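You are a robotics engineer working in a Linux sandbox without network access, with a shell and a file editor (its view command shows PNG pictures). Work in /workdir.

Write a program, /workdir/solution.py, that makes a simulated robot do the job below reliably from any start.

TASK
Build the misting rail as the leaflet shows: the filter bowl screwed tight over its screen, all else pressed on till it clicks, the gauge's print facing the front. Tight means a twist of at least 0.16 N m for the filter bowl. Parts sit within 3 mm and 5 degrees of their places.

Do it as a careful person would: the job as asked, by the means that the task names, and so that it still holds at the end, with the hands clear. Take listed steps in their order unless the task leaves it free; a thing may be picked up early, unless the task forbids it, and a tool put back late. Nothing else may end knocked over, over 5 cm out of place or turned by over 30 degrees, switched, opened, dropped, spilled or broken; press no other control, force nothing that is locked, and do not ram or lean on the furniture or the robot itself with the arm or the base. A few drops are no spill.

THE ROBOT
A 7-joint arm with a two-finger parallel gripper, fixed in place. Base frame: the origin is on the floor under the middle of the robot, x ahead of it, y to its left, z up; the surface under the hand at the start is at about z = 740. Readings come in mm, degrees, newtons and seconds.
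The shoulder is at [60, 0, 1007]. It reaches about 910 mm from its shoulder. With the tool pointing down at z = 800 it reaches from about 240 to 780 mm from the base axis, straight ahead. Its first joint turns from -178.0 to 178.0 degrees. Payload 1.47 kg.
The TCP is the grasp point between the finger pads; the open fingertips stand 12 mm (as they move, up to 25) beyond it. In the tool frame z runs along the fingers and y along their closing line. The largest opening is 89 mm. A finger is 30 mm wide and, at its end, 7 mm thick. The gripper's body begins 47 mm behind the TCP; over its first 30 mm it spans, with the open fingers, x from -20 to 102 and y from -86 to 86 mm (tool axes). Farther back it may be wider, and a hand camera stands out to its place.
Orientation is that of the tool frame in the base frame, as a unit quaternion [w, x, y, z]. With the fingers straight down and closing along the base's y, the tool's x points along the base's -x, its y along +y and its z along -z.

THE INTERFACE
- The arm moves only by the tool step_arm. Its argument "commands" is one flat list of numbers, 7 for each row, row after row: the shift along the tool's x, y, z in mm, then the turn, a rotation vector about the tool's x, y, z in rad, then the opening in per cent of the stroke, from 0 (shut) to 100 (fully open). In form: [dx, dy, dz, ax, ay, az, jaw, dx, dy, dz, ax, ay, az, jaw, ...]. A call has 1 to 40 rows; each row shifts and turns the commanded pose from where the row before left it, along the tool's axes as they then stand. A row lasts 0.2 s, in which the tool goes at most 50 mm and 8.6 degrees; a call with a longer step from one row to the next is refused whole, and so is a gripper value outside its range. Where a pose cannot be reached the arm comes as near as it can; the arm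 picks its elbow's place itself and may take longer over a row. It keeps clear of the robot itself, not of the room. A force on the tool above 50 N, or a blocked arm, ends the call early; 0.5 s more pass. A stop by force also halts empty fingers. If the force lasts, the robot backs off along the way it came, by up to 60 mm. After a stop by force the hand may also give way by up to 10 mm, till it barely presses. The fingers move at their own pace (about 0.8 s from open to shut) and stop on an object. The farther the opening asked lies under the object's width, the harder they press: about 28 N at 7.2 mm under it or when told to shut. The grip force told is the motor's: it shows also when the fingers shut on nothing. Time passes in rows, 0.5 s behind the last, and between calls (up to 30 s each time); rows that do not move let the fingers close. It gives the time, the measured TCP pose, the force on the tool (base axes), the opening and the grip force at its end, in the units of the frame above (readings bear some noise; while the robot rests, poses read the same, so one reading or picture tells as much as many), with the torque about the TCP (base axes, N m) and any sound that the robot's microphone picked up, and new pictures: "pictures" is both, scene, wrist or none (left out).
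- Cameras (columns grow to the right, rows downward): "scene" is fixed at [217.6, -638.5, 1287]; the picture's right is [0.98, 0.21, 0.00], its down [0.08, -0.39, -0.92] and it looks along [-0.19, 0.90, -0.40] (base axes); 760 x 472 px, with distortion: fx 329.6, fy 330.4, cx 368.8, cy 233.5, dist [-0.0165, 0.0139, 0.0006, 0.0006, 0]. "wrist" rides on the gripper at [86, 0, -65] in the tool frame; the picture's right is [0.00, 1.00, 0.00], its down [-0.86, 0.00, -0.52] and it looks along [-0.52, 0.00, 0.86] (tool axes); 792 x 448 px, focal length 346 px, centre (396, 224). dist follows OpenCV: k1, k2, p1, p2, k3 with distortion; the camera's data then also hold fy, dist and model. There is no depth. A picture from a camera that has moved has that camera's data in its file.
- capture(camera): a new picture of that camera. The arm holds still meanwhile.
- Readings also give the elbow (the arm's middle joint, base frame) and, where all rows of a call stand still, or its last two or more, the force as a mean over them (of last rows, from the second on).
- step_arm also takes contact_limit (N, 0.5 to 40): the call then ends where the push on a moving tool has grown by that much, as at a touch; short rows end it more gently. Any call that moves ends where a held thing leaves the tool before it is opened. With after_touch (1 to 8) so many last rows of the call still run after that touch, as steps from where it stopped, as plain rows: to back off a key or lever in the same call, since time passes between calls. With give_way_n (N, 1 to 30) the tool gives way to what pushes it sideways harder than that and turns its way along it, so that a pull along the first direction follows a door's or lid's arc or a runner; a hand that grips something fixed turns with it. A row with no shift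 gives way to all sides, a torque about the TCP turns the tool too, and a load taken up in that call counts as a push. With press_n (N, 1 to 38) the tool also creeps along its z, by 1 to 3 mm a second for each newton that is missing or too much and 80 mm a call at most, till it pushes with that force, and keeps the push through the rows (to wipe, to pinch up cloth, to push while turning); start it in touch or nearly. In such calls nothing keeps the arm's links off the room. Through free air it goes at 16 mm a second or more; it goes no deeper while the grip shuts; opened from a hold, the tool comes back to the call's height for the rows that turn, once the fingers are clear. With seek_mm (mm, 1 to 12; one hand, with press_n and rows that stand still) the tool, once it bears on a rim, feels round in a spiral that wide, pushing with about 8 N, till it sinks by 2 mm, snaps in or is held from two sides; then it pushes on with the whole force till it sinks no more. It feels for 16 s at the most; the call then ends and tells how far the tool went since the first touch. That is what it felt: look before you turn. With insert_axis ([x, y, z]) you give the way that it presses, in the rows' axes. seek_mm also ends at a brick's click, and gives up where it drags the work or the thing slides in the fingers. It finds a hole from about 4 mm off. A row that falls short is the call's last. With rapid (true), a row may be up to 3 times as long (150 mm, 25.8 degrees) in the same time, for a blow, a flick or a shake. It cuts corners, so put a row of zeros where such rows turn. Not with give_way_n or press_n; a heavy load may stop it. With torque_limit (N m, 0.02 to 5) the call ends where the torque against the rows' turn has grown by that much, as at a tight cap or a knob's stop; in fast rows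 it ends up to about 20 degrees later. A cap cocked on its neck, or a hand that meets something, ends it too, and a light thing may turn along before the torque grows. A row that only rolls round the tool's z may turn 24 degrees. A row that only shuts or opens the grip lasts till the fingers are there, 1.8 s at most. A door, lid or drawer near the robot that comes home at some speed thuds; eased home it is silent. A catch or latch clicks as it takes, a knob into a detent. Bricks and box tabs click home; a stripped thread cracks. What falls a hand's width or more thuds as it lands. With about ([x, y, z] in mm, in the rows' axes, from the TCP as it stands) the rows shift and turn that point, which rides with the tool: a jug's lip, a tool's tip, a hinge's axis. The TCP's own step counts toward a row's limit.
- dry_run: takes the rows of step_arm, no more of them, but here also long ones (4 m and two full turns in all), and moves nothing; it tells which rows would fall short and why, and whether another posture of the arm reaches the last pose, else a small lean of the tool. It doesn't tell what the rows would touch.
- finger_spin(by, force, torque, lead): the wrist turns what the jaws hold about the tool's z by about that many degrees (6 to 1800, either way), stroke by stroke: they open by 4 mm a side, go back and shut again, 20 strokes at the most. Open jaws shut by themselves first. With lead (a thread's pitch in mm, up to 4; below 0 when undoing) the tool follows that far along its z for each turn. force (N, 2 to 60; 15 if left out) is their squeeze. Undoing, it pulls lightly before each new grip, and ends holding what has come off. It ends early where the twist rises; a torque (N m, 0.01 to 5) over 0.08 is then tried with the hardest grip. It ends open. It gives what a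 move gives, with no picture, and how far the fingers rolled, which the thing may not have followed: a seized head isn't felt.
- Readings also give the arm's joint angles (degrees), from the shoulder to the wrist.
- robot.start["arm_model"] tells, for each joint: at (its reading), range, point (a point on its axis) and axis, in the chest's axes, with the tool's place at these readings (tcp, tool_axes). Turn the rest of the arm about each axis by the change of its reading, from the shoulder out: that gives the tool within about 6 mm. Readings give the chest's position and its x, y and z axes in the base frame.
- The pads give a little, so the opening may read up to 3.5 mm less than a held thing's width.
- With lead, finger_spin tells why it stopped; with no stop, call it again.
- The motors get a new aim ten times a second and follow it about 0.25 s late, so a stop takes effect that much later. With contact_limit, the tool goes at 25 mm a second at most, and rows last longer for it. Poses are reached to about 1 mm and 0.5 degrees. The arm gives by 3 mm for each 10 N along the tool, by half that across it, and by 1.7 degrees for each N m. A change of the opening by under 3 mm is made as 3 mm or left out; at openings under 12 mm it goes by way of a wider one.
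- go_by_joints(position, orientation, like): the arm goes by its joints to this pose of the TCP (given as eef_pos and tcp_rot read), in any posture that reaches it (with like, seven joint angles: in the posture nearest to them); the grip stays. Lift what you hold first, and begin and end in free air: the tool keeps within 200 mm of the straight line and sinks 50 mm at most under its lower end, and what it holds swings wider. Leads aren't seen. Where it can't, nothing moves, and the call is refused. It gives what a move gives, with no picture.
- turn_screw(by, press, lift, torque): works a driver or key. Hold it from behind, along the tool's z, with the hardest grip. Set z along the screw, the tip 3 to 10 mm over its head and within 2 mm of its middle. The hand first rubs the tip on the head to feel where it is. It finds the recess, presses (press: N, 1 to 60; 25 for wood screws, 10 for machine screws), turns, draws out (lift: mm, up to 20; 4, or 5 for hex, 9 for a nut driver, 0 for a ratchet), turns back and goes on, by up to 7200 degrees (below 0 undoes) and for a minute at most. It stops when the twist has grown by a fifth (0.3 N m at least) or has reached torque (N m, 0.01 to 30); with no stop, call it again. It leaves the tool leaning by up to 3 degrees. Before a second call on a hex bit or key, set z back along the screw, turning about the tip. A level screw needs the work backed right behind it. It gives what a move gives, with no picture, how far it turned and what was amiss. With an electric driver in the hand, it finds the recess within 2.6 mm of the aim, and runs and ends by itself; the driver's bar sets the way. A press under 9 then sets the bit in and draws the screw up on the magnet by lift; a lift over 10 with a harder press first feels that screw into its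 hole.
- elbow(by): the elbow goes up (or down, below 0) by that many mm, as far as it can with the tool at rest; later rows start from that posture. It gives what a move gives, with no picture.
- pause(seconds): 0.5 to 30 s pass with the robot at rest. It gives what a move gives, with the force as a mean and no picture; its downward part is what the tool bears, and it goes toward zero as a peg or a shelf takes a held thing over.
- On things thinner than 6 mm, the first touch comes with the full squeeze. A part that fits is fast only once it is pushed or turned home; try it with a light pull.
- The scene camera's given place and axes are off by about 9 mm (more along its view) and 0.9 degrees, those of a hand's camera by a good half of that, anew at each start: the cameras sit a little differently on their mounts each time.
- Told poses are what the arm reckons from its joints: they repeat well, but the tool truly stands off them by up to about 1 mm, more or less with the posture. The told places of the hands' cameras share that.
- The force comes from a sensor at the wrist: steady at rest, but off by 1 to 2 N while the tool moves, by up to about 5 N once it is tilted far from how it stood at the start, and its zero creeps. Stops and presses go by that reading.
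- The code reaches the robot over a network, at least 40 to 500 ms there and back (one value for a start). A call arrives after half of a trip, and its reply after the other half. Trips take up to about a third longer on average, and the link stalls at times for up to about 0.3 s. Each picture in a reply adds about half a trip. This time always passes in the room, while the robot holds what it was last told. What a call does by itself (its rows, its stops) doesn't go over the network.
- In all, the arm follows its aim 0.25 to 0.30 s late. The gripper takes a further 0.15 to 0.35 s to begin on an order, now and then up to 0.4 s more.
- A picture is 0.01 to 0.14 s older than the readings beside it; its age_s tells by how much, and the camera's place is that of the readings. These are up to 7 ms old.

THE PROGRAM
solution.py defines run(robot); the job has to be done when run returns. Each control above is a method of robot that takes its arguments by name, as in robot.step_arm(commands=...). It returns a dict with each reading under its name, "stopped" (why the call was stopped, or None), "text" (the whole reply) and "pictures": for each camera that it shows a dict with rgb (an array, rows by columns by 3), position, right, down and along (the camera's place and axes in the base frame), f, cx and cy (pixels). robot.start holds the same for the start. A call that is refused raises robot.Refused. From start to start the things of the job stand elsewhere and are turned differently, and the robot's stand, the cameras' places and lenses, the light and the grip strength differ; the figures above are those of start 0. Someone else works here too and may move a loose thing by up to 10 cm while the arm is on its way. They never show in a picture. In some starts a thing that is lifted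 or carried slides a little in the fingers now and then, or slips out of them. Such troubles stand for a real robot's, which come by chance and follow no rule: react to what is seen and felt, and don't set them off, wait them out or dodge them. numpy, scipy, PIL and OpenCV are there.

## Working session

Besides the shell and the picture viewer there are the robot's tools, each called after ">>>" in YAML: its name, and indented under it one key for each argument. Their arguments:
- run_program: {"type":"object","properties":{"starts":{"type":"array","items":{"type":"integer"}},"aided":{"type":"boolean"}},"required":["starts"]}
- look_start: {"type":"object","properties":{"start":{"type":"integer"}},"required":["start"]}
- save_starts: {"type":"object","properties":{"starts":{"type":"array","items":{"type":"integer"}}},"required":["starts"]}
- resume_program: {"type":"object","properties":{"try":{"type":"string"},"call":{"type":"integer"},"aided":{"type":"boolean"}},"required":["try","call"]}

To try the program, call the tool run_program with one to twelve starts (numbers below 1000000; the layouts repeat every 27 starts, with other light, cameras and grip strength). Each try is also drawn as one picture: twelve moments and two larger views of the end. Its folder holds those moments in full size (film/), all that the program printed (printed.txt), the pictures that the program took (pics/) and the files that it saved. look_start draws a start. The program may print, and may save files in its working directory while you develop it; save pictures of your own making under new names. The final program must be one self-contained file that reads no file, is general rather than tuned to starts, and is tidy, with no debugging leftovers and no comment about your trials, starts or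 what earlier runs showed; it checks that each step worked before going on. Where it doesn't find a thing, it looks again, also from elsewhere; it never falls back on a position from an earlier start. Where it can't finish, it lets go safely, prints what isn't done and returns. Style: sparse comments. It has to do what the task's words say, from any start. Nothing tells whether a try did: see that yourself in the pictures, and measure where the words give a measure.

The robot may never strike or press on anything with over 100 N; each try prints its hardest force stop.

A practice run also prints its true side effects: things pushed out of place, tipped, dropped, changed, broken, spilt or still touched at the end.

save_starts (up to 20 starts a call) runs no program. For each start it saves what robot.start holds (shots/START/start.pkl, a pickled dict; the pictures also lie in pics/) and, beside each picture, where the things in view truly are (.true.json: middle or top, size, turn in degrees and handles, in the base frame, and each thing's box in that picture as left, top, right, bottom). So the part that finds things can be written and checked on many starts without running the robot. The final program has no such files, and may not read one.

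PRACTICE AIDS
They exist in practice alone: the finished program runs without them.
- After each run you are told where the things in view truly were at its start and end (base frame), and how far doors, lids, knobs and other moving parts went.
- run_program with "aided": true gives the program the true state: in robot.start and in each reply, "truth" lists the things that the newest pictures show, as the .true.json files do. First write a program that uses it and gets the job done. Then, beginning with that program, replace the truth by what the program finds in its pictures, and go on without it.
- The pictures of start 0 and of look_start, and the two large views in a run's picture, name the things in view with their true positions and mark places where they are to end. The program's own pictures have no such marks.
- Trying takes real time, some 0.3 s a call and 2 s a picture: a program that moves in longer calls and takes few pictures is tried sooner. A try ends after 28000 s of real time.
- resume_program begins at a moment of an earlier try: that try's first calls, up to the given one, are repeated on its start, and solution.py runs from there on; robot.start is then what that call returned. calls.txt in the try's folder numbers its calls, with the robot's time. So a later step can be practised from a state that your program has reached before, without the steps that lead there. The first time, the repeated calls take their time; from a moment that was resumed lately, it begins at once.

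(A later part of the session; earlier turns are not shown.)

```bash
cd /workdir && cat src/4_arm.py src/5_grasps.py
```

```text
CAMERA_AT = np.array([86.0, 0.0, -65.0])
STROKE = 88.8


def tool_frame(yaw, lean=0.0):
    """Fingers down with the camera on the side of yaw; lean swings the fingers to that side."""
    return np.column_stack([heading(yaw), heading(yaw - 90), -UP]) @ turn([0.0, lean, 0.0])


def hand_spheres(opening, width=None):
    """Spheres (x, y, z, radius) around the hand, while it goes from an opening to a width."""
    tip, half = fingertip(opening if width is None else width), opening / 2
    spheres = [(-44, 0, -108, 29), (92, 0, -81, 31), (55, 0, -110, 20), (0, 0, -72, 31), (0, 0, -195, 54)]
    for side in (-1, 1):
        spheres += [(x, side * (half + y), tip, 0) for x in (-15, 15) for y in (0, 7)]
        spheres += [(x, side * (half + 3.5), tip - 3.5, 3.5) for x in (-11.5, -4, 4, 11.5)]
        spheres += [(x * (15.5 - r), side * (half + r), tip - back, r)
                    for back, r in ((11, 4.5), (21, 6), (33, 7.5)) for x in (-1, 0, 1)]
        spheres += [(x, side * (half + 13), tip - 49, 13) for x in (-5, 5)]
        spheres += [(0, side * (44 + 0.27 * opening), tip - 70, 22), (0, side * 28, -72, 31),
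                    (0, side * 22, -108, 38), (0, side * 12, -150, 47)]
    return np.array(spheres, float)


def part_spheres(part):
    spheres = []
    for r, low, high in part.shape.bulk:
        inset = min(0.6 * r, (high - low) / 2)
        for z in np.linspace(low + inset, high - inset, int((high - low) / 12) + 2):
            spheres.append((*(part.foot + z * part.axis), np.hypot(r, inset)))
    return np.array(spheres)


def placed(spheres, pos, rot):
    return pos[:, None] + spheres[:, :3] @ rot.transpose(0, 2, 1)


def clearance(centres, radii, solids, cap=40.0):
    """The least gap from each set of spheres to the solids."""
    least = np.full(len(centres), cap)
    if len(centres):
        middle = centres.mean(0)
        spread = norm(centres - middle).max(0) + radii
        for solid in solids:
            near = solid.distance(middle) < spread + cap
            if near.any():
                least = np.minimum(least, (solid.distance(centres[:, near]) - radii[near]).min(1))
    return least


class Kinematics:
    """The arm's model, for many postures at once."""

    def __init__(self, start):
        model, chest = start['arm_model'], np.array(start['chest position'])
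        self.zero, self.limits = np.array(model['at']), np.array(model['range'])
        self.points, self.axes = np.array(model['point']) + chest, unit(np.array(model['axis']))
        self.tcp, self.tool = np.array(model['tcp']) + chest, np.array(model['tool_axes']).T
        self.shoulder = self.points[1]

    def forward(self, joints):
        """The tool's place and frame, and each joint's place and axis."""
        rot, shift = np.tile(np.eye(3), (len(joints), 1, 1)), np.zeros((len(joints), 3))
        points, axes = [], []
        for angle, point, axis in zip(np.radians(joints - self.zero).T, self.points, self.axes):
            points.append(rot @ point + shift)
            axes.append(rot @ axis)
            cross = np.cross(np.eye(3), axis)
            angle = angle[:, None, None]
            rot = rot @ (np.eye(3) + np.sin(angle) * cross + (1 - np.cos(angle)) * (cross @ cross))
            shift = points[-1] - rot @ point
        return rot @ self.tcp + shift, rot @ self.tool, np.stack(points, 1), np.stack(axes, 1)

    def natural(self, pos, rot):
        """Elbow-up postures from which to look for these poses."""
        joints = np.tile([0.0, 15, 0, 95, 0, 70, 0], (len(pos), 1))
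        joints[:, 0] = bearing(pos - 200 * rot[:, :, 2] - self.shoulder)
        left = self.forward(joints)[1].transpose(0, 2, 1) @ rot
        joints[:, 6] = np.degrees(np.arctan2(left[:, 1, 0] - left[:, 0, 1], left[:, 0, 0] + left[:, 1, 1]))
        return joints

    def solve(self, pos, rot, near=None):
        """Postures for the poses, and what each costs in comfort (inf if out of reach)."""
        joints = self.natural(pos, rot) if near is None else np.array(np.broadcast_to(near, (len(pos), 7)))
        solved, busy = np.zeros(len(pos), bool), np.arange(len(pos))
        for _ in range(30):
            if not len(busy):
                break
            at, facing, points, axes = self.forward(joints[busy])
            error = np.hstack([(pos[busy] - at) / 300,
                               Rotation.from_matrix(rot[busy] @ facing.transpose(0, 2, 1)).as_rotvec()])
            slope = np.concatenate([np.cross(axes, at[:, None] - points) / 300, axes], 2)
            step = (slope @ np.linalg.solve(slope.transpose(0, 2, 1) @ slope + 5e-4 * np.eye(6),
                                            error[..., None]))[..., 0]
            step *= np.minimum(1, 0.35 / np.maximum(np.abs(step).max(1), 1e-9))[:, None]
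            joints[busy] = np.clip(joints[busy] + np.degrees(step), *self.limits.T)
            done = norm(error) < 5e-4
            solved[busy[done]] = True
            busy = busy[~done]
        wrist = self.forward(joints)[2][:, 5] - self.shoulder
        room = np.minimum(joints - self.limits[:, 0], self.limits[:, 1] - joints).min(1)
        solved &= (room > 6) & (norm(wrist) < 645) & (norm(wrist[:, :2]) > 140)
        solved &= norm((pos - self.shoulder)[:, :2]) > 220
        cost = (np.maximum(30 - room, 0) / 12 + np.maximum(norm(wrist) - 615, 0) / 20
                + (joints[:, 4] / 75) ** 2 + (joints[:, 2] / 60) ** 2)
        return joints, np.where(solved, cost, np.inf)

    def spheres(self, joints, hand):
        """Centres and radii of spheres around the forearm, the wrist and the hand."""
        pos, rot, points, axes = self.forward(joints)
        wrist, across = points[:, 5], axes[:, 5]
        back = axes[:, 4] * np.sign(((points[:, 3] - wrist) * axes[:, 4]).sum(1))[:, None]
        links = [(wrist + side * across, 48) for side in (-70, -25, 25, 70)]
        links += [(wrist + up * back + side * across, 52) for up in (70, 140) for side in (-45, 45)]
        links += [(wrist + 230 * back, 65), (points[:, 3], 80), (pos - 247 * rot[:, :, 2], 54)]
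        centres = np.concatenate([placed(hand, pos, rot), np.stack([at for at, _ in links], 1)], 1)
        return centres, np.r_[hand[:, 3], [radius for _, radius in links]]

    def gaps(self, joints, hand, solids):
        """The least gap from the arm and the given hand spheres to the solids and the bench."""
        centres, radii = self.spheres(joints, hand)
        return np.minimum(clearance(centres, radii, solids), (centres[..., 2] - radii).min(1) - BENCH)

    def reach_down(self, height):
        """How far from the shoulder the tool can point straight down at this height."""
        radii = np.arange(500.0, 800.0, 2.0)
        pos = [*self.shoulder[:2], height] + radii[:, None] * heading(0.0)
        return radii[np.isfinite(self.solve(pos, np.tile(tool_frame(0.0), (len(pos), 1, 1)))[1])].max()

    def radius(self, points):
        return norm((points - self.shoulder)[..., :2])


class Arm:
    """Moves the robot and keeps its latest readings; held is the gripped part in the tool frame."""

    def __init__(self, robot):
        self.robot, self.kin, self.camera = robot, Kinematics(robot.start), Camera()
        self.held, self.held_width, self.clicks = None, 0.0, 0
        self.note(robot.start)
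        self.jaw = min(100.0, 100 * self.opening / STROKE)

    def note(self, reply):
        self.pos, self.rot = np.array(reply['eef_pos'], float), quaternion_frame(reply['tcp_rot'])
        self.joints, self.opening = np.array(reply['joint angles'], float), reply['gripper_width']
        self.force = np.array(reply.get('mean force', reply['ft_force']), float)
        self.clicks += any(word in str(reply.get('heard')) for word in ('snap', 'click'))
        if self.held and self.opening < self.held_width - 6:
            kind, self.held = self.held.kind, None
            raise Trouble(f'the {kind} left the fingers', self.pos)
        return reply

    def call(self, control, **arguments):
        try:
            return self.note(getattr(self.robot, control)(**arguments))
        except self.robot.Refused as refusal:
            raise Trouble(f'{control} was refused: {refusal}') from None

    def check(self, reply):
        if reply['stopped']:
            self.rest()
            raise Trouble(reply['stopped'])

    def send(self, rows, **options):
        return self.call('step_arm', commands=[float(value) for row in rows for value in (*row, self.jaw)], **options)

    def rest(self, rows=2, **options):
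        return self.send(np.zeros((rows, 6)), **options)

    def look(self):
        return View(self.rest(pictures='wrist'), self.camera)

    def open(self, opening):
        self.held, self.jaw = None, float(np.clip(100 * opening / STROKE, 0, 100))
        if abs(opening - self.opening) > 1.5:
            self.rest(1)
            self.rest()

    def shut(self):
        self.open(0.0)

    def rows_to(self, pos, rot, stride):
        shift, spin = pos - self.pos, turn_between(self.rot, rot)
        count = int(min(36, max(norm(shift) / stride, norm(spin) / 6) + 1))
        return [(*(shift @ self.rot @ turn(spin * i / count) / count), *np.radians(spin / count))
                for i in range(count)]

    def glide(self, pos, rot=None, stride=15.0):
        """Goes straight to the pose through free air."""
        rows = self.rows_to(pos, self.rot if rot is None else rot, stride)
        self.check(self.send(rows + [np.zeros(6)] * 3))

    def home_in(self, pos, rot):
        """Glides to the pose and takes out what error is left."""
        for _ in range(3):
            self.glide(pos, rot)
            if norm(pos - self.pos) < 0.3:
                break

    def feel(self, pos, limit=4.0, stride=4.0):
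        """Goes towards pos and stops at a touch; tells whether there was one."""
        reply = self.send(self.rows_to(pos, self.rot, stride), contact_limit=limit)
        self.rest()
        return bool(reply['stopped'])

    def bear(self, force, zero, until=lambda: False):
        """Goes up or down, giving way sideways, till the tool bears down with that force."""
        for _ in range(25):
            push = self.force - zero
            if until() or (abs(push[2] - force) < 1.2 and norm(push[:2]) < 2.5):
                break
            step = np.clip([0.35, 0.35, 0.8] * (push - force * UP), (-2.5, -2.5, -3), (2.5, 2.5, 10))
            self.send([(*(step @ self.rot), 0, 0, 0), np.zeros(6), np.zeros(6)])

    def spheres(self):
        hand = hand_spheres(self.opening)
        return np.vstack([hand, part_spheres(self.held)]) if self.held else hand

    def raised(self, joints):
        """Postures above this one, some of them drawn in as well."""
        pos, rot = self.kin.forward(joints[None])[:2]
        inward = -heading(bearing(pos[0] - self.kin.shoulder))
        moves = np.array([up * UP + back * inward for up, back in
                          ((40, 0), (90, 0), (160, 0), (50, 50), (110, 70), (190, 110), (290, 180), (290, 40))])
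        found, cost = self.kin.solve(pos + moves, np.repeat(rot, len(moves), 0), joints)
        return list(found[np.isfinite(cost)])

    def route(self, goal, solids):
        """Postures to pass so that turning the joints evenly keeps clear of everything."""
        spheres, stops = self.spheres(), [self.joints, goal]
        ends = self.kin.forward(np.array(stops))[0]
        end_gaps = self.kin.gaps(np.array(stops), spheres, solids)
        firsts, lasts = self.raised(self.joints), self.raised(goal)
        stops += firsts + lasts
        clear = {}

        def is_clear(leg):
            if leg not in clear:
                a, b = stops[leg[0]], stops[leg[1]]
                path = np.linspace(a, b, int(np.abs((b - a) * [2, 2, 1, 2, 1, 1, 0.6]).max() / 2) + 3)
                away = norm(self.kin.forward(path)[0][:, None] - ends)
                needed = np.minimum((np.minimum(0.6 * end_gaps, end_gaps - 1) + 0.2 * away).min(1), 22)
                clear[leg] = (self.kin.gaps(path, spheres, solids) >= needed).all()
            return clear[leg]

        outs = [()] + [(i,) for i in range(2, 2 + len(firsts))]
        ins = [()] + [(i,) for i in range(2 + len(firsts), len(stops))]
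        ways = [(0, *a, *b, 1) for a in outs for b in ins]
        ways.sort(key=lambda way: sum(10 + norm(stops[i] - stops[j]) for i, j in zip(way, way[1:])))
        for way in ways:
            if all(is_clear(leg) for leg in zip(way, way[1:])):
                return [stops[i] for i in way[1:]]
        raise Trouble('no clear way for the arm')

    def swing(self, goal):
        """Turns the joints to the goal, in halves where the tool would stray far from a line."""
        path, rots = self.kin.forward(np.linspace(self.joints, goal, 15))[:2]
        stray = norm(path - np.linspace(path[0], path[-1], 15)).max()
        if stray > 120 or path[:, 2].min() < min(path[0, 2], path[-1, 2]) - 25:
            self.swing((self.joints + goal) / 2)
            self.swing(goal)
            return
        orientation = np.roll(Rotation.from_matrix(rots[-1]).as_quat(), 1)
        try:
            reply = self.robot.go_by_joints(position=path[-1].tolist(), orientation=orientation.tolist(),
                                            like=goal.tolist())
        except self.robot.Refused:
            for pos, rot in zip(path[2::2], rots[2::2]):
                self.glide(pos, rot, stride=30)
            return
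        self.check(self.note(reply))

    def travel(self, goal, solids):
        for stop in self.route(goal, solids):
            self.swing(stop)

    def viewpoints(self, target, distance, solids):
        """Postures from which the camera sees the target, their comfort costs and their tool frames."""
        rots = np.array([tool_frame(yaw, lean) for yaw in range(0, 360, 15) for lean in (-20, 0, 20, 40, 60)])
        sight = rots @ turn([0.0, -24.0, 0.0])[:, 2]
        pos = target - distance * sight - rots @ CAMERA_AT
        joints, cost = self.kin.solve(pos, rots)
        cost[self.kin.gaps(joints, self.spheres(), solids) < 20] = np.inf
        line = target - sight[:, None] * np.arange(50, distance, 10.0)[:, None]
        cost += 3 * (clearance(line, np.full(line.shape[1], 14.0), solids) < 0)
        good = np.isfinite(cost)
        return joints[good], cost[good], rots[good], sight[good]


ROLLS = turn(np.arange(0.0, 360.0, 10.0)[:, None] * UP)
SPARE = 12.0
LIFT = 45.0


class Hold:
    """A way to have a part in the fingers; part is given in the tool frame."""

    def __init__(self, part, width, cost=0.0):
        self.part, self.width, self.cost = part, width, cost
        self.skew = abs(part.axis[1]) > 0.3
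        self.lean = np.degrees(np.arctan2(part.axis[0], -part.axis[2]))

    def tool_pose(self, part, roll=np.eye(3)):
        rot = part.rot @ roll @ self.part.rot.T
        return part.foot - rot @ self.part.foot, rot


@functools.cache
def holds(kind):
    """For each lean the firmest hold, and shallower ones that keep the fingers off the bench."""
    shape = SHAPES[kind]
    width, low, high = shape.grip
    tip, found = fingertip(width), []
    corners = np.array([[-15, 0, tip], [15, 0, tip]])
    spots = np.array([(x, 0, tip - depth) for x in range(-14, 15) for depth in range(-14, 28)])
    for lean in range(-180, 180, 15):
        rot = turn([0.0, 180.0 - lean, 0.0])
        axis, side = rot[:, 2], rot[:, 0] * np.sign(rot[2, 0])
        feet = spots - axis * (low + high) / 2
        line = feet[:, None] + np.linspace(low, high, 21)[:, None] * axis
        inside = np.minimum(15 - np.abs(line[..., 0]), np.minimum(tip - line[..., 2], line[..., 2] - tip + 34))
        contact = np.clip(inside / 4, 0, 1).mean(1) * (high - low)
        cost = 12 / np.maximum(contact, 0.1) + norm(spots - [0, 0, tip - 10]) / 20
        top = feet[:, 2] + min(z * axis[2] - r * abs(axis[0]) for r, z in shape.profile)
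        cost[(top < -38) | (contact < 4)] = np.inf
        along, across = ((corners - feet[:, None]) @ direction for direction in (axis, side))
        past_end = -along.min(1) if axis[2] < 0 else along.max(1) - shape.length
        past_side = across.max(1) - shape.radius
        picks = set()
        for end_room, side_room in itertools.product((-99, 2.5), (-99, 2.5, 6)):
            allowed = np.where((past_end <= -end_room) & (past_side <= -side_room), cost, np.inf)
            if np.isfinite(allowed.min()):
                picks.add(allowed.argmin())
        found += [Hold(Part(kind, feet[i], rot), width, cost[i]) for i in sorted(picks)]
    return found + ([] if 'riser' in kind else skew_holds(kind))


def skew_holds(kind):
    """Holds across the ends or corners of a lying part, good only to fetch it nearer."""
    shape, found = SHAPES[kind], []
    for lean, skew in itertools.product(range(-45, 61, 15), np.arange(22.5, 360, 22.5)):
        level, up = turn([0.0, -lean, 0.0])[:, 0], -turn([0.0, -lean, 0.0])[:, 2]
        along, across, _ = heading(skew)
        axis = along * level + [0, across, 0]
        width = shape.length * abs(across) + 2 * shape.radius * abs(along)
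        corner = np.array([-15 * np.sign(lean), 0, fingertip(min(width, 2 * shape.radius))])
        rise = min(shape.radius - 2.5, 12)
        reach = np.clip(rise / np.tan(np.radians(max(abs(lean), 1))), 0, 30) - rise * np.tan(np.radians(abs(lean)))
        middle = corner + rise * up + np.sign(lean) * reach / 2 * level
        if skew != 180:
            part = Part(kind, middle - axis * shape.length / 2, np.column_stack([np.cross(up, axis), up, axis]))
            found.append(Hold(part, width, 5 if abs(along) < 0.1 or abs(across) < 0.5 else 7))
    return found


def way_out(rot):
    """The most upward direction in which open fingers slide off a part."""
    closing = rot[..., 1]
    return unit(UP - closing * closing[..., 2:])


def crowding(gap, blocked):
    return np.where(gap > 1, 4 * (np.maximum(14 - gap, 0) / 12) ** 2, blocked)


def grasp_costs(kin, part, ways, obstacles, rolls=ROLLS):
    """For each hold and roll about the part's axis: a cost, and the posture just above the grasp.

    obstacles are pairs of a solid and the cost of being blocked by it.
    """
    poses = [hold.tool_pose(part, rolls) for hold in ways]
    hands = [hand_spheres(hold.width + SPARE, hold.width) for hold in ways]
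    centres, radii = np.concatenate([placed(hand, *pose) for hand, pose in zip(hands, poses)]), hands[0][:, 3]
    pos, rot = (np.concatenate(column) for column in zip(*poses))
    floor = (centres[..., 2] - radii - np.minimum(radii / 4, 8)).min(1) - BENCH
    sideways = np.repeat([0.03 if hold.skew else 0.5 for hold in ways], len(rolls))
    left = np.flatnonzero((floor > 1.5) & (np.abs(rot[:, 2, 1]) < sideways))
    cost, above = np.full(len(pos), np.inf), np.zeros((len(pos), 7))
    joints, cost[left] = kin.solve(pos[left], rot[left])
    joints, left = joints[np.isfinite(cost[left])], left[np.isfinite(cost[left])]
    if len(left):
        out = way_out(rot[left])
        above[left], strain = kin.solve(pos[left] + LIFT * out, rot[left], joints)
        cost[left] = np.maximum(cost[left], strain)
        links, link_radii = kin.spheres(joints, hands[0][:0])
        cost[left[(links[..., 2] - link_radii).min(1) < BENCH + 10]] = np.inf
        for solid, blocked in obstacles:
            gaps = [clearance(centres[left] + rise * out[:, None], radii, [solid], 14)
                    for rise in np.linspace(0, LIFT, 4)]
            cost[left] += crowding(np.min([*gaps, clearance(links, link_radii + 6, [solid], 14)], 0), blocked)
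    return cost.reshape(len(ways), -1), above.reshape(len(ways), -1, 7)


def fitting_cost(hold):
    """What counts against fitting a part in this hold; the bowl is screwed on straight from above."""
    if hold.skew or abs(hold.lean) > (3 if 'bowl' in hold.part.kind else 100):
        return np.inf
    return abs(hold.lean) / 45 + 1.5 * (hold.lean < -25)
```

```bash
cd /workdir && cat src/6_bench.py
```

```text
# The leaflet's steps: the part, its station, and its height over the manifold.
STEPS = (('filter screen', 0, 8), ('filter bowl', 0, 1), ('valve wheel', 1, 0), ('pressure gauge', 2, 0),
         ('short riser', 4, 0), ('short riser', 5, 0), ('long riser', 3, 0), ('long riser', 6, 0),
         ('orange nozzle', 4, 55), ('orange nozzle', 5, 55), ('blue nozzle', 3, 95), ('blue nozzle', 6, 95))

# What it costs a plan to move another part out of the way, and to set a part down for a new grip.
MOVABLE, REGRIP = 25.0, 3.0


class Bench:
    """What is known of the things on the bench, and the plans that follow from it."""

    def __init__(self, kin):
        self.kin = kin
        self.leaflets, self.rail, self.strip, self.clutter = [], None, None, None
        self.loose, self.doubted, self.done = [], [], 0
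        self.spots, self.border = np.zeros((0, 3)), None

    def seat(self, step):
        kind, station, height = STEPS[step]
        return Part(kind, self.rail.stations[station].foot + height * UP, self.rail.rot)

    def fitted(self):
        return [self.seat(step) for step in range(self.done)]

    def top(self, station):
        """The uppermost thing at a station."""
        return [self.rail.stations[station],
                *(self.seat(step) for step in range(self.done) if STEPS[step][1] == station)][-1]

    def mark(self, station):
        """What to look for at a station."""
        top = self.top(station)
        if 'riser' not in top.kind:
            return top
        tip = f'{top.kind} tip'
        return Part(tip, top.foot + (top.shape.length - SHAPES[tip].length) * UP, top.rot)

    def fixed(self):
        rail = self.rail.solids + self.fitted() if self.rail else []
        return self.leaflets + rail + ([self.strip] if self.strip else [])

    def solids(self, but=None):
        return self.fixed() + [p for p in self.loose if p is not but] + ([self.clutter] if self.clutter else [])

    def obstacles(self, but=None, loose=np.inf):
        return ([(solid, np.inf) for solid in self.fixed()] + [(self.clutter, 12.0)]
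                + [(part, loose) for part in self.loose if part is not but])

    def missing(self):
        kinds = [kind for kind, _, _ in STEPS[self.done:]]
        return [kind for kind in dict.fromkeys(kinds) if kinds.count(kind) > sum(p.kind == kind for p in self.loose)]

    def adopt(self, views, centre, radius, unusual):
        """Takes the missing parts that the views show into the list of loose ones."""
        blocks = self.leaflets + [self.rail.plate, self.rail.body, self.rail.inlet]
        found, strip = find_parts(views, self.missing(), centre, radius, blocks, self.loose + self.fitted(), unusual)
        self.strip = strip or self.strip
        found = [(merit - 0.06 * sum(p.kind == part.kind and norm(p.middle - part.middle) < 15 for p in self.doubted),
                  part) for merit, part in found]
        for merit, part in sorted(found, key=lambda f: -f[0]):
            spheres = part_spheres(part)
            apart = clearance(spheres[None, :, :3], spheres[:, 3], self.loose)[0] > -5
            if merit > 0.41 and apart and part.kind in self.missing():
                self.loose.append(part)

    def chart(self, views):
        """Notes the clutter, and the bare spots among the kit's things where a part may be set down."""
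        self.clutter = Clutter(views, self.fixed() + self.loose)
        corners = [self.rail.plate.corners()] + [p.middle + 25 * heading(np.arange(0.0, 360, 45)) for p in self.loose]
        corners += [self.strip.corners()] if self.strip else []
        self.border = ConvexHull(np.vstack(corners)[:, :2]).equations
        ground = Ground(views, BENCH, self.leaflets)
        bare = (ground.merged('plain') > 0.45) & (ground.count > 0)
        for thing in self.loose + [self.rail.plate]:
            bare |= thing.distance(ground.points) < 25
        points = ground.points[::4, ::4][ndimage.distance_transform_edt(bare)[::4, ::4] * ground.CELL > 30]
        self.spots = points[self.inland(points) > 12]

    def inland(self, points):
        """How far the points lie inside the area that the kit covers."""
        return -(points[..., :2] @ self.border[:, :2].T + self.border[:, 2]).max(-1)

    def free_spots(self, part, keep_off=()):
        """A few roomy spots in easy reach, the best first."""
        spots, radius = self.spots, self.kin.radius(self.spots)
        room = np.min([solid.distance(spots + height * UP) for solid in [*self.solids(part), *keep_off]
                       for height in (5, 60)], 0)
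        merit = (np.minimum(room, 75) + np.minimum(self.inland(spots), 40) / 2 - norm(spots - part.foot) / 40
                 - np.maximum(np.abs(radius - 500) - 90, 0) / 3)
        chosen = []
        for i in np.argsort(-merit):
            if room[i] > 32 and len(chosen) < 6 and all(norm(spots[i] - spot) > 50 for spot in chosen):
                chosen.append(spots[i])
        return chosen

    def plan(self, part, seat=None, keep_off=()):
        """How to take a part to its seat, or without one just out of the way.

        Gives the hold, its roll and posture at the part, and where to set the part down for another grip.
        """
        ways = holds(part.kind)
        firmness = np.array([hold.cost for hold in ways])

        def costs(pose):
            return grasp_costs(self.kin, pose, ways, self.obstacles(part))[0]

        source, above = grasp_costs(self.kin, part, ways, self.obstacles(part, MOVABLE))
        source += firmness[:, None]
        ending = np.where([hold.skew for hold in ways], np.inf, 0.0)[:, None]
        best, stops, there = (np.full_like(source, np.inf), None), [], np.zeros((0, len(ways)))
        if seat:
            ending = costs(seat) + np.array([fitting_cost(hold) for hold in ways])[:, None]
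            best = source + (ending if 'gauge' in part.kind else ending.min(1, keepdims=True)), None
        axes = [UP] + ([] if part.axis[2] > 0.9 else list(heading(np.arange(0.0, 360.0, 45.0))))
        for spot in self.free_spots(part, keep_off):
            if best[0].min() < source.min() + (10 if best[1] else 7):
                break
            stops += [resting(part.kind, spot, axis) for axis in axes]
            there = np.vstack([there] + [costs(stop).min(1) for stop in stops[len(there):]])
            again = REGRIP + there + firmness
            onward = (again + ending.min(1)).min(1)
            for _ in range(2):
                onward = np.minimum(onward, (again[:, None] + there + onward[:, None]).min((1, 2)))
            best = min([best] + [(source + (cost + rest)[:, None], stop) for stop, cost, rest in zip(stops, there, onward)],
                       key=lambda plan: plan[0].min())
        total, stop = best
        if np.isinf(total.min()):
            raise Trouble(f'there is no way to take the {part.kind}')
        way, roll = np.unravel_index(total.argmin(), total.shape)
        return ways[way], ROLLS[roll], above[way, roll], stop

    def plan_slide(self, reach):
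        """The shift that brings the filter head within reach, and the space that the manifold sweeps."""
        rail, line = self.rail, np.arange(-160.0, 161.0, 5.0)
        shifts = np.stack([*np.meshgrid(line, line), np.zeros((len(line),) * 2)], -1).reshape(-1, 3)
        shifts = shifts[self.kin.radius(rail.stations[0].foot + shifts) < reach]
        edge = [(x, y, -30) for x in np.linspace(-167, 177, 24) for y in (-40, 40)]
        edge += [(x, y, -30) for x in (-167, 177) for y in (-20, 0, 20)] + [(-183, 0, -18)]
        edge = rail.origin + np.array(edge) @ rail.rot.T
        swept = (edge + shifts[:, None, None] * np.linspace(0.2, 1, 7)[:, None, None]).reshape(len(shifts), -1, 3)
        cost = norm(shifts) / 15 + np.maximum(self.kin.radius(rail.stations[-1].foot + shifts) - reach, 0) / 15
        cost += np.maximum(-self.inland(edge + shifts[:, None]).min(1) - 10, 0) / 3
        for solid in self.leaflets + [self.clutter] + ([self.strip] if self.strip else []):
            gap = solid.distance(swept).min(1)
            cost += np.where(gap > min(8, solid.distance(edge).min()), np.maximum(20 - gap, 0) / 5, 60)
        gaps = [part.distance(swept).min(1) for part in self.loose]
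        cost += sum(6.0 * (gap < 22) for gap in gaps)
        if cost.min() >= 60:
            raise Trouble('the manifold cannot be drawn nearer')
        best = cost.argmin()
        shift = shifts[best] @ rail.rot
        area = Block(rail.origin, rail.rot, rail.plate.low + np.minimum(shift, 0), rail.plate.high + np.maximum(shift, 0))
        return shifts[best], [part for part, gap in zip(self.loose, gaps) if gap[best] < 22], area
```

```bash
cd /workdir && cat src/7_job.py; cat dev/debug.py; cat dev/build.sh
```

```text
TIGHT, PITCH = 0.22, 2.0
SECTORS = ((-10, 110), (-25, 125))
PROBES = [np.zeros(3), *2.0 * heading(np.arange(0.0, 360.0, 72.0)), *4.0 * heading(np.arange(20.0, 360.0, 45.0))]


class Job:
    def __init__(self, robot):
        self.arm = Arm(robot)
        self.kin = self.arm.kin
        self.bench = Bench(self.kin)
        self.last_seen, self.rail_in_doubt = None, False

    # Looking

    def sweep(self, first, last):
        """Pictures of a sector of the bench, from above and then looking outwards."""
        stops = [(yaw, 490, 1190, 31) for yaw in np.arange(first, last + 1, 30.0)]
        stops += [(yaw, 560, 1250, 56) for yaw in np.arange(last - 8, first - 1, -16.0)]
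        views = []
        for yaw, radius, height, lean in stops:
            rot = tool_frame(yaw, lean)
            pos = [*self.kin.shoulder[:2], height] + radius * heading(yaw) - rot @ CAMERA_AT
            with contextlib.suppress(Trouble):
                self.arm.travel(self.kin.solve(pos[None], rot[None])[0][0], self.bench.solids())
                views.append(self.arm.look())
        return views

    def look_at(self, targets, distance, solids):
        """A picture of each target, steeply from above and each from another side."""
        views = []
        for target in targets:
            joints, cost, rots, sights = self.arm.viewpoints(target, distance, solids)
            cost = cost + 20 * np.maximum(sights[:, 2] + 0.85, 0) + norm(joints - self.arm.joints) / 300
            cost += sum(2 * np.maximum(rots[:, :, 1] @ view.tool_rot[:, 1] + 0.3, 0) for view in views)
            for goal in joints[cost.argsort()[:4]]:
                with contextlib.suppress(Trouble):
                    self.arm.travel(goal, solids)
                    views.append(self.arm.look())
                    break
        return views

    def survey(self):
        arm, bench, views = self.arm, self.bench, []
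        low_things = Block(np.zeros(3), np.eye(3), (-2000, -2000, 0), (2000, 2000, BENCH + 125))
        arm.open(STROKE)
        for sector in SECTORS:
            views += self.sweep(*sector)
            arm.camera.balance(views)
            bench.leaflets = find_leaflets(views)
            rough = find_rail(views, bench.leaflets)
            if rough:
                close = self.look_at([rough.stations[i].foot for i in (1, 4, 2)], 260, bench.leaflets + [low_things])
                bench.rail = align_rail(close, rough, rough.stations, 14, calibrate=True) if close else None
            if bench.rail:
                break
        else:
            raise Trouble('the manifold was not found')
        bench.leaflets = find_leaflets(views) or bench.leaflets
        bench.adopt(views + close, bench.rail.origin, 750, unusual=False)
        bench.chart(views + close)
        close += self.look_at([bench.rail.stations[i].foot for i in (5, 0, 3)], 165, bench.solids())
        bench.rail = align_rail(close, bench.rail, bench.rail.stations, 5, calibrate=True) or bench.rail
        if bench.missing():
            views += close + self.sweep(*SECTORS[1])
            bench.adopt(views, bench.rail.origin, 750, unusual=False)
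            bench.chart(views)

    def locate_rail(self):
        bench = self.bench
        marks = [bench.mark(station) for station in range(len(STATIONS))]
        for distance, reach in ((200, 10), (300, 20)):
            views = self.look_at([marks[1].middle, marks[4].middle], distance, bench.solids())
            rail = align_rail(views, bench.rail, marks, reach) if views else None
            if rail:
                bench.rail, self.rail_in_doubt = rail, False
                return
        raise Trouble('the manifold is not where it was')

    def find(self, kind):
        """A loose part of this kind; one that is lost is looked for nearby, then everywhere."""
        bench = self.bench
        for sector in (None, *SECTORS):
            if any(part.kind == kind for part in bench.loose):
                break
            self.arm.open(STROKE if self.arm.pos[2] > BENCH + 160 else self.arm.opening)
            if sector:
                bench.adopt(self.sweep(*sector), bench.rail.origin, 900, unusual=True)
            elif self.last_seen is not None:
                spot = np.array([*self.last_seen[:2], BENCH])
                high = Block(spot, np.eye(3), (-160, -160, 0), (160, 160, 125))
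                bench.adopt(self.look_at([spot] * 3, 330, bench.solids() + [high]), spot, 260, unusual=True)
        parts = [part for part in bench.loose if part.kind == kind]
        if not parts:
            raise Trouble(f'the {kind} was not found')
        ways = holds(kind)
        return min(parts, key=lambda part: grasp_costs(self.kin, part, ways, bench.obstacles(part))[0].min())

    def replace(self, part, seen):
        self.bench.loose[self.bench.loose.index(part)] = seen
        return seen

    def lose(self, part):
        self.bench.loose.remove(part)
        self.bench.doubted.append(part)
        raise Trouble(f'the {part.kind} is not where it was seen', part.middle)

    def inspect_gauge(self, gauge):
        views = self.look_at([gauge.middle] * 2, 170, self.bench.solids())
        merit, seen = best_rest(views, [gauge], 12, self.bench.fixed())
        if merit < 0.28:
            self.lose(gauge)
        return self.replace(gauge, read_dial(views, seen))

    # Handling

    def approach(self, above, opening):
        if opening < self.arm.opening:
            self.arm.open(opening)
        self.arm.travel(above, self.bench.solids())
        self.arm.open(opening)

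    def lower(self, pos, rot, slack):
        """Goes down onto a grasp; tells whether it got there."""
        arm = self.arm
        arm.home_in(pos + 0.7 * LIFT * way_out(rot), rot)
        if arm.feel(pos):
            arm.glide(arm.pos + way_out(rot))
        return norm(arm.pos - pos) < slack

    def rise(self):
        self.arm.glide(self.arm.pos + LIFT * (UP if self.arm.held else way_out(self.arm.rot)), stride=8)

    def take(self, part, seat=None, keep_off=()):
        """Picks a part up; gives its hold, and where to set it down if it cannot go to its seat yet."""
        arm, bench = self.arm, self.bench
        if seat and part.kind == 'pressure gauge' and part.axis[2] > 0.9:
            part = self.inspect_gauge(part)
        for _ in range(5):
            hold, roll, above, stop = bench.plan(part, seat, keep_off)
            blockers = [other for other in bench.loose if other is not part
                        and np.isinf(grasp_costs(self.kin, part, [hold], [(other, np.inf)], roll[None])[0].min())]
            if blockers:
                self.move_aside(blockers[0], [self.corridor(part, above), *keep_off])
                continue
            self.approach(above, hold.width + SPARE)
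            merit, seen = sight(arm.look(), part, 14, bench.fixed())
            if merit < 0.28:
                self.lose(part)
            near = norm(seen.middle - part.middle) < 5 and norm(turn_between(seen.rot, part.rot)) < 10
            part = self.replace(part, seen)
            if near:
                break
        else:
            raise Trouble(f'no grasp of the {part.kind} was found')
        if not self.lower(*hold.tool_pose(part, roll), slack=3):
            self.lose(part)
        arm.shut()
        narrowest = min(hold.width, part.shape.grip[0], part.shape.length) if hold.skew else hold.width
        if not narrowest - 4 < arm.opening < hold.width + 3:
            arm.open(hold.width + SPARE)
            self.lose(part)
        bench.loose.remove(part)
        held = part.within(arm.pos, arm.rot)
        if not hold.skew:
            held = held.nudged([0, -held.middle[1], 0], np.degrees(np.cross(held.axis, held.axis * [1, 0, 1])))
        arm.held, arm.held_width = held, narrowest
        self.rise()
        return Hold(Part(part.kind, hold.part.foot, hold.part.rot @ roll.T), hold.width), stop

    def corridor(self, part, joints):
        """The space between a part and the wrist that reaches for it."""
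        wrist = self.kin.forward(joints[None])[2][0, 5] - part.middle
        return Block(part.middle, turn(bearing(wrist) * UP), (-50, -90, -100), (norm(wrist[:2]) + 80, 90, 200))

    def move_aside(self, part, keep_off):
        self.set_down(*self.take(part, None, keep_off))

    def carry(self, hold, goal, rolls=ROLLS):
        """Brings the held part above a goal; gives the goal as rolled to suit the hand."""
        cost, above = grasp_costs(self.kin, goal, [hold], self.bench.obstacles(), rolls)
        cost = cost[0] + norm(above[0] - self.arm.joints) / 300
        if not np.isfinite(cost.min()):
            raise Trouble(f'the {goal.kind} cannot be brought to its place')
        self.arm.travel(above[0, cost.argmin()], self.bench.solids())
        return Part(goal.kind, goal.foot, goal.rot @ rolls[cost.argmin()])

    def check_held(self, view):
        merit, held = sight_held(view, self.arm.held)
        if merit > 0.33:
            self.arm.held = held

    def aim(self, goal, height):
        """Puts the held part right over the goal."""
        rot = goal.rot @ self.arm.held.rot.T
        self.arm.home_in(goal.foot + height * UP - rot @ self.arm.held.foot, rot)

    def let_go(self, zero):
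        self.arm.bear(0.5, zero)
        self.arm.open(self.arm.opening + SPARE)
        self.rise()

    def set_down(self, hold, stop):
        arm = self.arm
        stop = self.carry(hold, stop)
        if not hold.skew:
            self.check_held(arm.look())
        self.aim(stop, 15)
        zero = arm.force
        arm.feel(arm.pos - 24 * UP, limit=3)
        self.bench.loose.append(resting(stop.kind, arm.held.carried(arm.pos, arm.rot).middle, stop.axis))
        self.let_go(zero)

    # Fitting

    def sight_support(self, station):
        """Where the thing that takes the held part stands, against where it was expected."""
        arm, bench = self.arm, self.bench
        support, start = bench.mark(station), arm.pos
        level = np.cross(arm.rot[:, 1], UP)
        for aside in (0, -30, 30):
            pos = start + aside * level
            joints, cost = self.kin.solve(pos[None], arm.rot[None], arm.joints)
            if aside and (np.isinf(cost[0]) or self.kin.gaps(joints, arm.spheres(), bench.solids())[0] < 4):
                continue
            if aside:
                arm.glide(pos)
            view = arm.look()
            self.check_held(view)
            screens = [arm.held.carried(view.tool_pos, view.tool_rot)]
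            if outline(view, support, screens)[2] > 0.6:
                merit, shift = match(view, support, 6, screens)
                if merit and merit > 0.3:
                    return settle([view], slid(view, support, shift), screens, (3, 2, 1.5)).foot - support.foot, view
        raise Trouble('the place on the manifold cannot be seen')

    def height_over(self, seat):
        return self.arm.held.carried(self.arm.pos, self.arm.rot).foot[2] - seat.foot[2]

    def seat_held(self, seat, clear):
        """Lowers the held part onto its pin, feeling round for it if need be; gives the force at rest."""
        arm = self.arm
        for probe in PROBES:
            self.aim(seat.nudged(probe), clear)
            zero = arm.force
            arm.feel(arm.pos - (clear + 3) * UP, limit=3)
            arm.bear(5, zero, lambda: self.height_over(seat) < -4)
            if self.height_over(seat) < -4:
                break
            if self.height_over(seat) < 9:
                return zero
            arm.bear(0, zero)
            arm.glide(arm.pos + (clear - self.height_over(seat)) * UP)
        raise Trouble(f'the {seat.kind} does not go onto its place')

    def press_home(self, zero, force, depth):
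        """Presses till a click, by that depth at most; tells whether there was one."""
        arm = self.arm
        clicks, lowest = arm.clicks, arm.pos[2] - depth
        arm.bear(force, zero, lambda: arm.clicks > clicks or arm.pos[2] < lowest)
        return arm.clicks > clicks

    def press_on_top(self, seat):
        """Presses a part home with the shut fingers."""
        arm = self.arm
        tips = [Hold(Part(seat.kind, [0, 0, fingertip(0)] + rot @ [-15 * np.sign(lean) / 2, 0, -seat.shape.length], rot), 0.0)
                for lean in (0, 15, -15, 30, -30) for rot in [turn([0.0, 180.0 - lean, 0.0])]]
        cost, above = grasp_costs(self.kin, seat, tips, self.bench.obstacles())
        cost += [[abs(hold.lean) / 5] for hold in tips] + norm(above - arm.joints) / 300
        way, roll = np.unravel_index(cost.argmin(), cost.shape)
        if np.isinf(cost.min()):
            return False
        pos, rot = tips[way].tool_pose(seat, ROLLS[roll])
        arm.shut()
        arm.travel(above[way, roll], self.bench.solids() + [seat])
        arm.home_in(pos + 12 * UP, rot)
        zero, clicks = arm.force, arm.clicks
        if arm.feel(pos - 6 * UP):
            self.press_home(zero, 36, 10)
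            arm.bear(0, zero)
        self.rise()
        return arm.clicks > clicks

    def spin(self, **how):
        reply = self.arm.call('finger_spin', force=15, **how)
        self.arm.jaw = 100 * self.arm.opening / STROKE
        return str(reply['stopped'])

    def screw_tight(self, seat, zero):
        """Screws the bowl down from where it rests on its thread; tells whether it is tight and home."""
        arm = self.arm
        off_centre, arm.held = norm((arm.pos - seat.foot)[:2]), None
        if off_centre > 2.5 or norm(arm.rot[:2, 2]) > 0.04:
            arm.bear(0.5, zero)
            arm.open(arm.opening + 2 * SPARE)
            arm.home_in(seat.foot + 46 * UP, tool_frame(bearing(arm.rot[:, 0])))
        start = arm.pos[2]
        tight = any('torque asked' in self.spin(by=700, torque=TIGHT, lead=PITCH) for _ in range(4))
        sunk = start - arm.pos[2]
        if tight and sunk < 1.5 * PITCH:
            # Tight so soon means a crossed thread.
            tight = False
            self.spin(by=-360 * (max(sunk, 0) / PITCH + 0.5), lead=-PITCH)
        arm.open(seat.shape.grip[0] + SPARE)
        self.rise()
        return tight

    def fit(self, hold):
        arm, bench = self.arm, self.bench
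        kind, station, _ = STEPS[bench.done]
        seat, support = bench.seat(bench.done), bench.top(station)
        clear = support.foot[2] + support.shape.length - seat.foot[2] + 5
        raised = max(clear + 12 - LIFT, 0) * UP
        keyed = kind == 'pressure gauge'
        seat = self.carry(hold, seat.nudged(raised), ROLLS[:1] if keyed else ROLLS).nudged(-raised)
        self.rail_in_doubt = True
        offset, view = self.sight_support(station)
        if keyed:
            pose = view.tool_pos, view.tool_rot
            arm.held = read_dial([view], arm.held.carried(*pose)).within(*pose)
        seat, clicks = seat.nudged(offset), arm.clicks
        zero = self.seat_held(seat, clear)
        if kind == 'filter bowl':
            home = self.screw_tight(seat, zero)
        elif kind == 'filter screen':
            self.press_home(zero, 9, self.height_over(seat) + 2)
            home = self.height_over(seat) < 3
            self.let_go(zero)
        else:
            home = arm.clicks > clicks or self.press_home(zero, 30, self.height_over(seat) + 3)
            self.let_go(zero)
            home = home or self.press_on_top(seat)
        if not home:
            bench.loose.append(seat)
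            raise Trouble(f'the {kind} did not go home')
        self.rail_in_doubt = False
        bench.done += 1

    def draw_rail_nearer(self):
        """Slides the manifold till the hand can stand straight over the filter head."""
        arm, bench = self.arm, self.bench
        reach = self.kin.reach_down(RAIL_TOP + 110)
        if self.kin.radius(bench.rail.stations[0].foot) < reach - 3:
            return
        shift, blockers, area = bench.plan_slide(reach - 12)
        for part in blockers:
            self.move_aside(part, [area])
        rail, width = bench.rail, 42.0
        hand, options = hand_spheres(width + 2 * SPARE, width), []
        others = [solid for solid in bench.solids() if solid not in rail.solids]
        for along, way, lean in itertools.product(range(-100, 121, 20), (0, 180), (0, -15, 15, -30, 30)):
            rot = tool_frame(rail.pose[2] + way, lean)
            pos = rail.origin + along * rail.rot[:, 0] - (23 - 0.25 * abs(lean)) * UP - fingertip(width) * rot[:, 2]
            poses = np.array([pos + LIFT * UP, pos, pos + shift / 2, pos + shift, pos + shift + LIFT * UP])
            joints, cost = self.kin.solve(poses, np.tile(rot, (len(poses), 1, 1)))
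            gap = clearance(*self.kin.spheres(joints, hand), others).min()
            options.append((cost.max() + abs(along) / 10 + abs(lean) / 15 + crowding(gap - 4, np.inf), joints[0], pos, rot))
        cost, above, pos, rot = min(options, key=lambda option: option[0])
        if np.isinf(cost):
            raise Trouble('the manifold cannot be gripped')
        self.approach(above, width + 2 * SPARE)
        zero = arm.force
        if not self.lower(pos, rot, slack=4):
            raise Trouble('the fingers did not get round the manifold')
        arm.shut()
        start = arm.pos
        if abs(arm.opening - width) < 6:
            for _ in range(3):
                if norm((start + shift - arm.pos)[:2]) > 3:
                    arm.glide(arm.pos + (start + shift - arm.pos) * [1, 1, 0], stride=4)
                    arm.bear(0, zero)
            bench.rail = Rail(*(rail.pose + (arm.pos - start) * [1, 1, 0]))
        arm.open(width + 2 * SPARE)
        self.rise()
        self.locate_rail()
        if self.kin.radius(bench.rail.stations[0].foot) > reach - 3:
            raise Trouble('the filter head is still too far')

    def next_step(self):
        bench = self.bench
        if self.rail_in_doubt:
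            self.locate_rail()
        if bench.done == 0:
            self.draw_rail_nearer()
        for _ in range(6):
            hold, stop = self.take(self.find(STEPS[bench.done][0]), bench.seat(bench.done))
            if stop is None:
                return self.fit(hold)
            self.set_down(hold, stop)
        raise Trouble('no grip was found in which to fit the part')

    @contextlib.contextmanager
    def attempt(self):
        """Lets a step fail, noting why, and where a part went missing."""
        try:
            yield
        except Trouble as trouble:
            print(f'Setback: {trouble}.')
            self.last_seen = self.last_seen if trouble.place is None else trouble.place

    def recover(self):
        """Backs off, and sets down what is still held."""
        arm = self.arm
        with self.attempt():
            arm.rest()
            arm.feel(arm.pos + LIFT * (UP if arm.held else way_out(arm.rot)), limit=12)
        if arm.held:
            hold, part = Hold(arm.held, arm.held_width), arm.held.carried(arm.pos, arm.rot)
            stops = [resting(part.kind, spot, axis) for spot in self.bench.free_spots(part)
                     for axis in (UP, *heading(np.arange(0.0, 360.0, 45.0)))]
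            costs = [grasp_costs(self.kin, stop, [hold], self.bench.obstacles())[0].min() + 4 * (stop.axis[2] < 0.5)
                     for stop in stops]
            for best in np.argsort(costs)[:3]:
                with self.attempt():
                    if arm.held:
                        self.set_down(hold, stops[best])

    def withdraw(self):
        """Lets go of what may still be held, and takes the hand clear."""
        arm = self.arm
        with self.attempt():
            if arm.held:
                zero = arm.force
                arm.feel(np.array([*arm.pos[:2], BENCH]), limit=3, stride=12)
                self.let_go(zero)
        for goal in arm.raised(arm.joints)[::-1]:
            with contextlib.suppress(Trouble):
                return arm.travel(goal, self.bench.solids())

    def build(self):
        bench, setbacks = self.bench, 0
        with self.attempt():
            self.survey()
        while bench.clutter and bench.done < len(STEPS) and setbacks < 7:
            done = bench.done
            with self.attempt():
                self.next_step()
            setbacks = 0 if bench.done > done else setbacks + 1
            if setbacks:
                self.recover()


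def run(robot):
    job = Job(robot)
    job.build()
    job.withdraw()
    left = [kind for kind, _, _ in STEPS[job.bench.done:]]
    print('Not fitted: ' + ', '.join(left) if left else 'The misting rail is built.')


import pickle as _pk, time as _tm, traceback as _tb
np.set_printoptions(precision=1, suppress=True, linewidth=200)
_LOG, _J = [], []
_F = open('log.txt', 'w')
def _say(*a): print(f"[{_J[0].arm.clock:.0f}]", *a, flush=True, file=_F)
import builtins as _bi
def print(*a, **k):
    _bi.print(*a, **k)
    if 'file' not in k: _bi.print('>>>', *a, file=_F, flush=True)
def _fmt(x):
    if isinstance(x, Part): return f"{x.kind}@{x.foot.round(1)}" + ('' if x.axis[2] > .9999 else f"/{x.axis.round(2).tolist()}")
    if isinstance(x, Hold): return f"hold({'skew ' if x.skew else ''}{x.lean:.0f},w{x.width:.0f},c{x.cost:.1f})"
    if isinstance(x, (tuple, list)): return '(' + ' '.join(_fmt(y) for y in x) + ')'
    if isinstance(x, np.ndarray): return str(x.round(1)) if x.ndim == 1 and len(x) < 4 else '.'
    if isinstance(x, (float, np.floating)): return f"{x:.2f}"
    return str(x) if isinstance(x, (int, str, bool, np.bool_)) or x is None else '.'
_note = Arm.note
def _n(self, reply):
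    self.clock = reply['clock']
    if _J and (reply.get('heard') or (reply.get('stopped') and 'changed by as much' not in reply['stopped'])): _say('   !', reply.get('heard'), reply.get('stopped'))
    return _note(self, reply)
Arm.note = _n
_rest = Arm.rest
def _r(self, rows=2, **o):
    reply = _rest(self, rows, **o)
    if o.get('pictures'):
        e = {k: v for k, v in reply.items() if k != 'text'}; e['pictures'] = {'wrist': dict(reply['pictures']['wrist'])}
        e['pictures']['wrist']['rgb'] = cv2.imencode('.png', reply['pictures']['wrist']['rgb'])[1]
        h = self.held; b = _J[0].bench
        e['dev'] = dict(held=h and (h.kind, h.foot, h.rot), mount=self.camera.mount.copy(), bench=self.camera.bench, done=b.done, rail=b.rail and b.rail.pose,
                        loose=[(p.kind, p.foot, p.rot) for p in b.loose], who=[f.name for f in _tb.extract_stack()[-7:-1]])
        _LOG.append(e); self.npic = len(_LOG) - 1
    return reply
Arm.rest = _r
def _trace(cls, name, args=True, after=None):
    f = getattr(cls, name) if cls else globals()[name]
    def g(*a, **k):
        t = _tm.process_time(); r = f(*a, **k); t = _tm.process_time() - t
        _say(name, _fmt(a[1:] if cls else a) if args else '', '->', _fmt(r), after(*a) if after else '', f"{t:.0f}s" if t > 2 else ''); return r
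    setattr(cls, name, g) if cls else globals().__setitem__(name, g)
_trace(Job, 'survey', after=lambda j: f"rail {j.bench.rail.pose} mount {j.arm.camera.mount} lf {len(j.bench.leaflets)//2} spots {len(j.bench.spots)} missing {j.bench.missing()}")
_trace(Bench, 'plan'); _trace(Bench, 'plan_slide'); _trace(Job, 'locate_rail', after=lambda j: j.bench.rail.pose)
_trace(Bench, 'adopt', False, after=lambda b, *a: b.missing())
_trace(None, 'sight', False, after=lambda *a: f"#{_J[0].arm.npic}")
_sh = sight_held
def sight_held(view, held):
    r = _sh(view, held); R = view.tool_rot
    _say(f"  held #{_J[0].arm.npic} m{r[0]:.2f} dfoot(tool) {r[1].foot - held.foot} tip {turn_between(held.rot, r[1].rot)[1]:.1f}"); return r
_rd = read_dial
def read_dial(views, g):
    r = _rd(views, g); _say(f"  dial {bearing(r.rot[:, 0]):.1f} (was {bearing(g.rot[:, 0]):.1f})"); return r
_trace(Job, 'sight_support', False); _trace(Job, 'press_on_top', False); _trace(Job, 'screw_tight', False, after=lambda j, *a: j.arm.pos[2] - LIFT)
_trace(Job, 'set_down', False, after=lambda j, *a: _fmt(j.bench.loose[-1]))
_shut = Arm.shut
def _s(self): _shut(self); _say('  shut', self.opening)
Arm.shut = _s
_feel = Arm.feel
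def _f(self, pos, *a, **k):
    r = _feel(self, pos, *a, **k)
    if r or norm(self.pos - pos) > 1.5 or self.held: _say('  feel', r, 'left', self.pos - pos, 'F', self.force)
    return r
Arm.feel = _f
_bear = Arm.bear
def _b(self, force, zero, *a):
    p, t = self.pos, self.clock; _bear(self, force, zero, *a)
    _say(f'  bear {force}: moved', self.pos - p, 'F', self.force - zero, f'{self.clock - t:.0f}s')
Arm.bear = _b
_seat = Job.seat_held
def _sd(self, seat, *a):
    r = _seat(self, seat, *a); self.aimed = seat; return r
Job.seat_held = _sd
_lg = Job.let_go
def _l(self, zero):
    a = self.arm; _bear(a, .5, zero)
    if getattr(self, 'aimed', None) and a.held:
        d = a.held.carried(a.pos, a.rot).foot - self.aimed.foot; lv = np.cross(a.rot[:, 1], UP)
        _say(f"  LANDED {a.held.kind} lean {Hold(a.held, 0).lean:.0f} err x {d @ lv:.1f} y {d @ a.rot[:, 1]:.1f} z {d[2]:.1f}"); self.aimed = None
    _lg(self, zero)
Job.let_go = _l
_call = Arm.call
def _c(self, control, **a):
    z = self.pos[2]; r = _call(self, control, **a)
    if control == 'finger_spin': _say('  spin', a, f'z {z:.1f} -> {self.pos[2]:.1f}', r['text'][:230].replace('\n', ' | '))
    return r
Arm.call = _c
_ph = Job.press_home
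def _p(self, zero, force, depth):
    _say(f'  press from depth allowance {depth:.1f}'); return _ph(self, zero, force, depth)
Job.press_home = _p
_gl = Arm.glide
def _g(self, pos, rot=None, stride=15.0):
    if stride == 30: _say('  REFUSED, gliding')
    return _gl(self, pos, rot, stride)
Arm.glide = _g
_init = Job.__init__
def _i(self, robot): _init(self, robot); _J[:] = [self]; _LOG.clear()
Job.__init__ = _i
_run = run
def run(robot):
    try: _run(robot)
    except Exception: print(_tb.format_exc())
    finally:
        _pk.dump(_LOG, open('L.pkl', 'wb')); _say('END done', _J[0].bench.done, 'cpu', round(_tm.process_time()))
#!/bin/sh
# build.sh [extra files...]
cd /workdir && cat src/*.py "$@" > solution.py && python -c "import ast;ast.parse(open('/workdir/solution.py').read())" && wc -l solution.py
```

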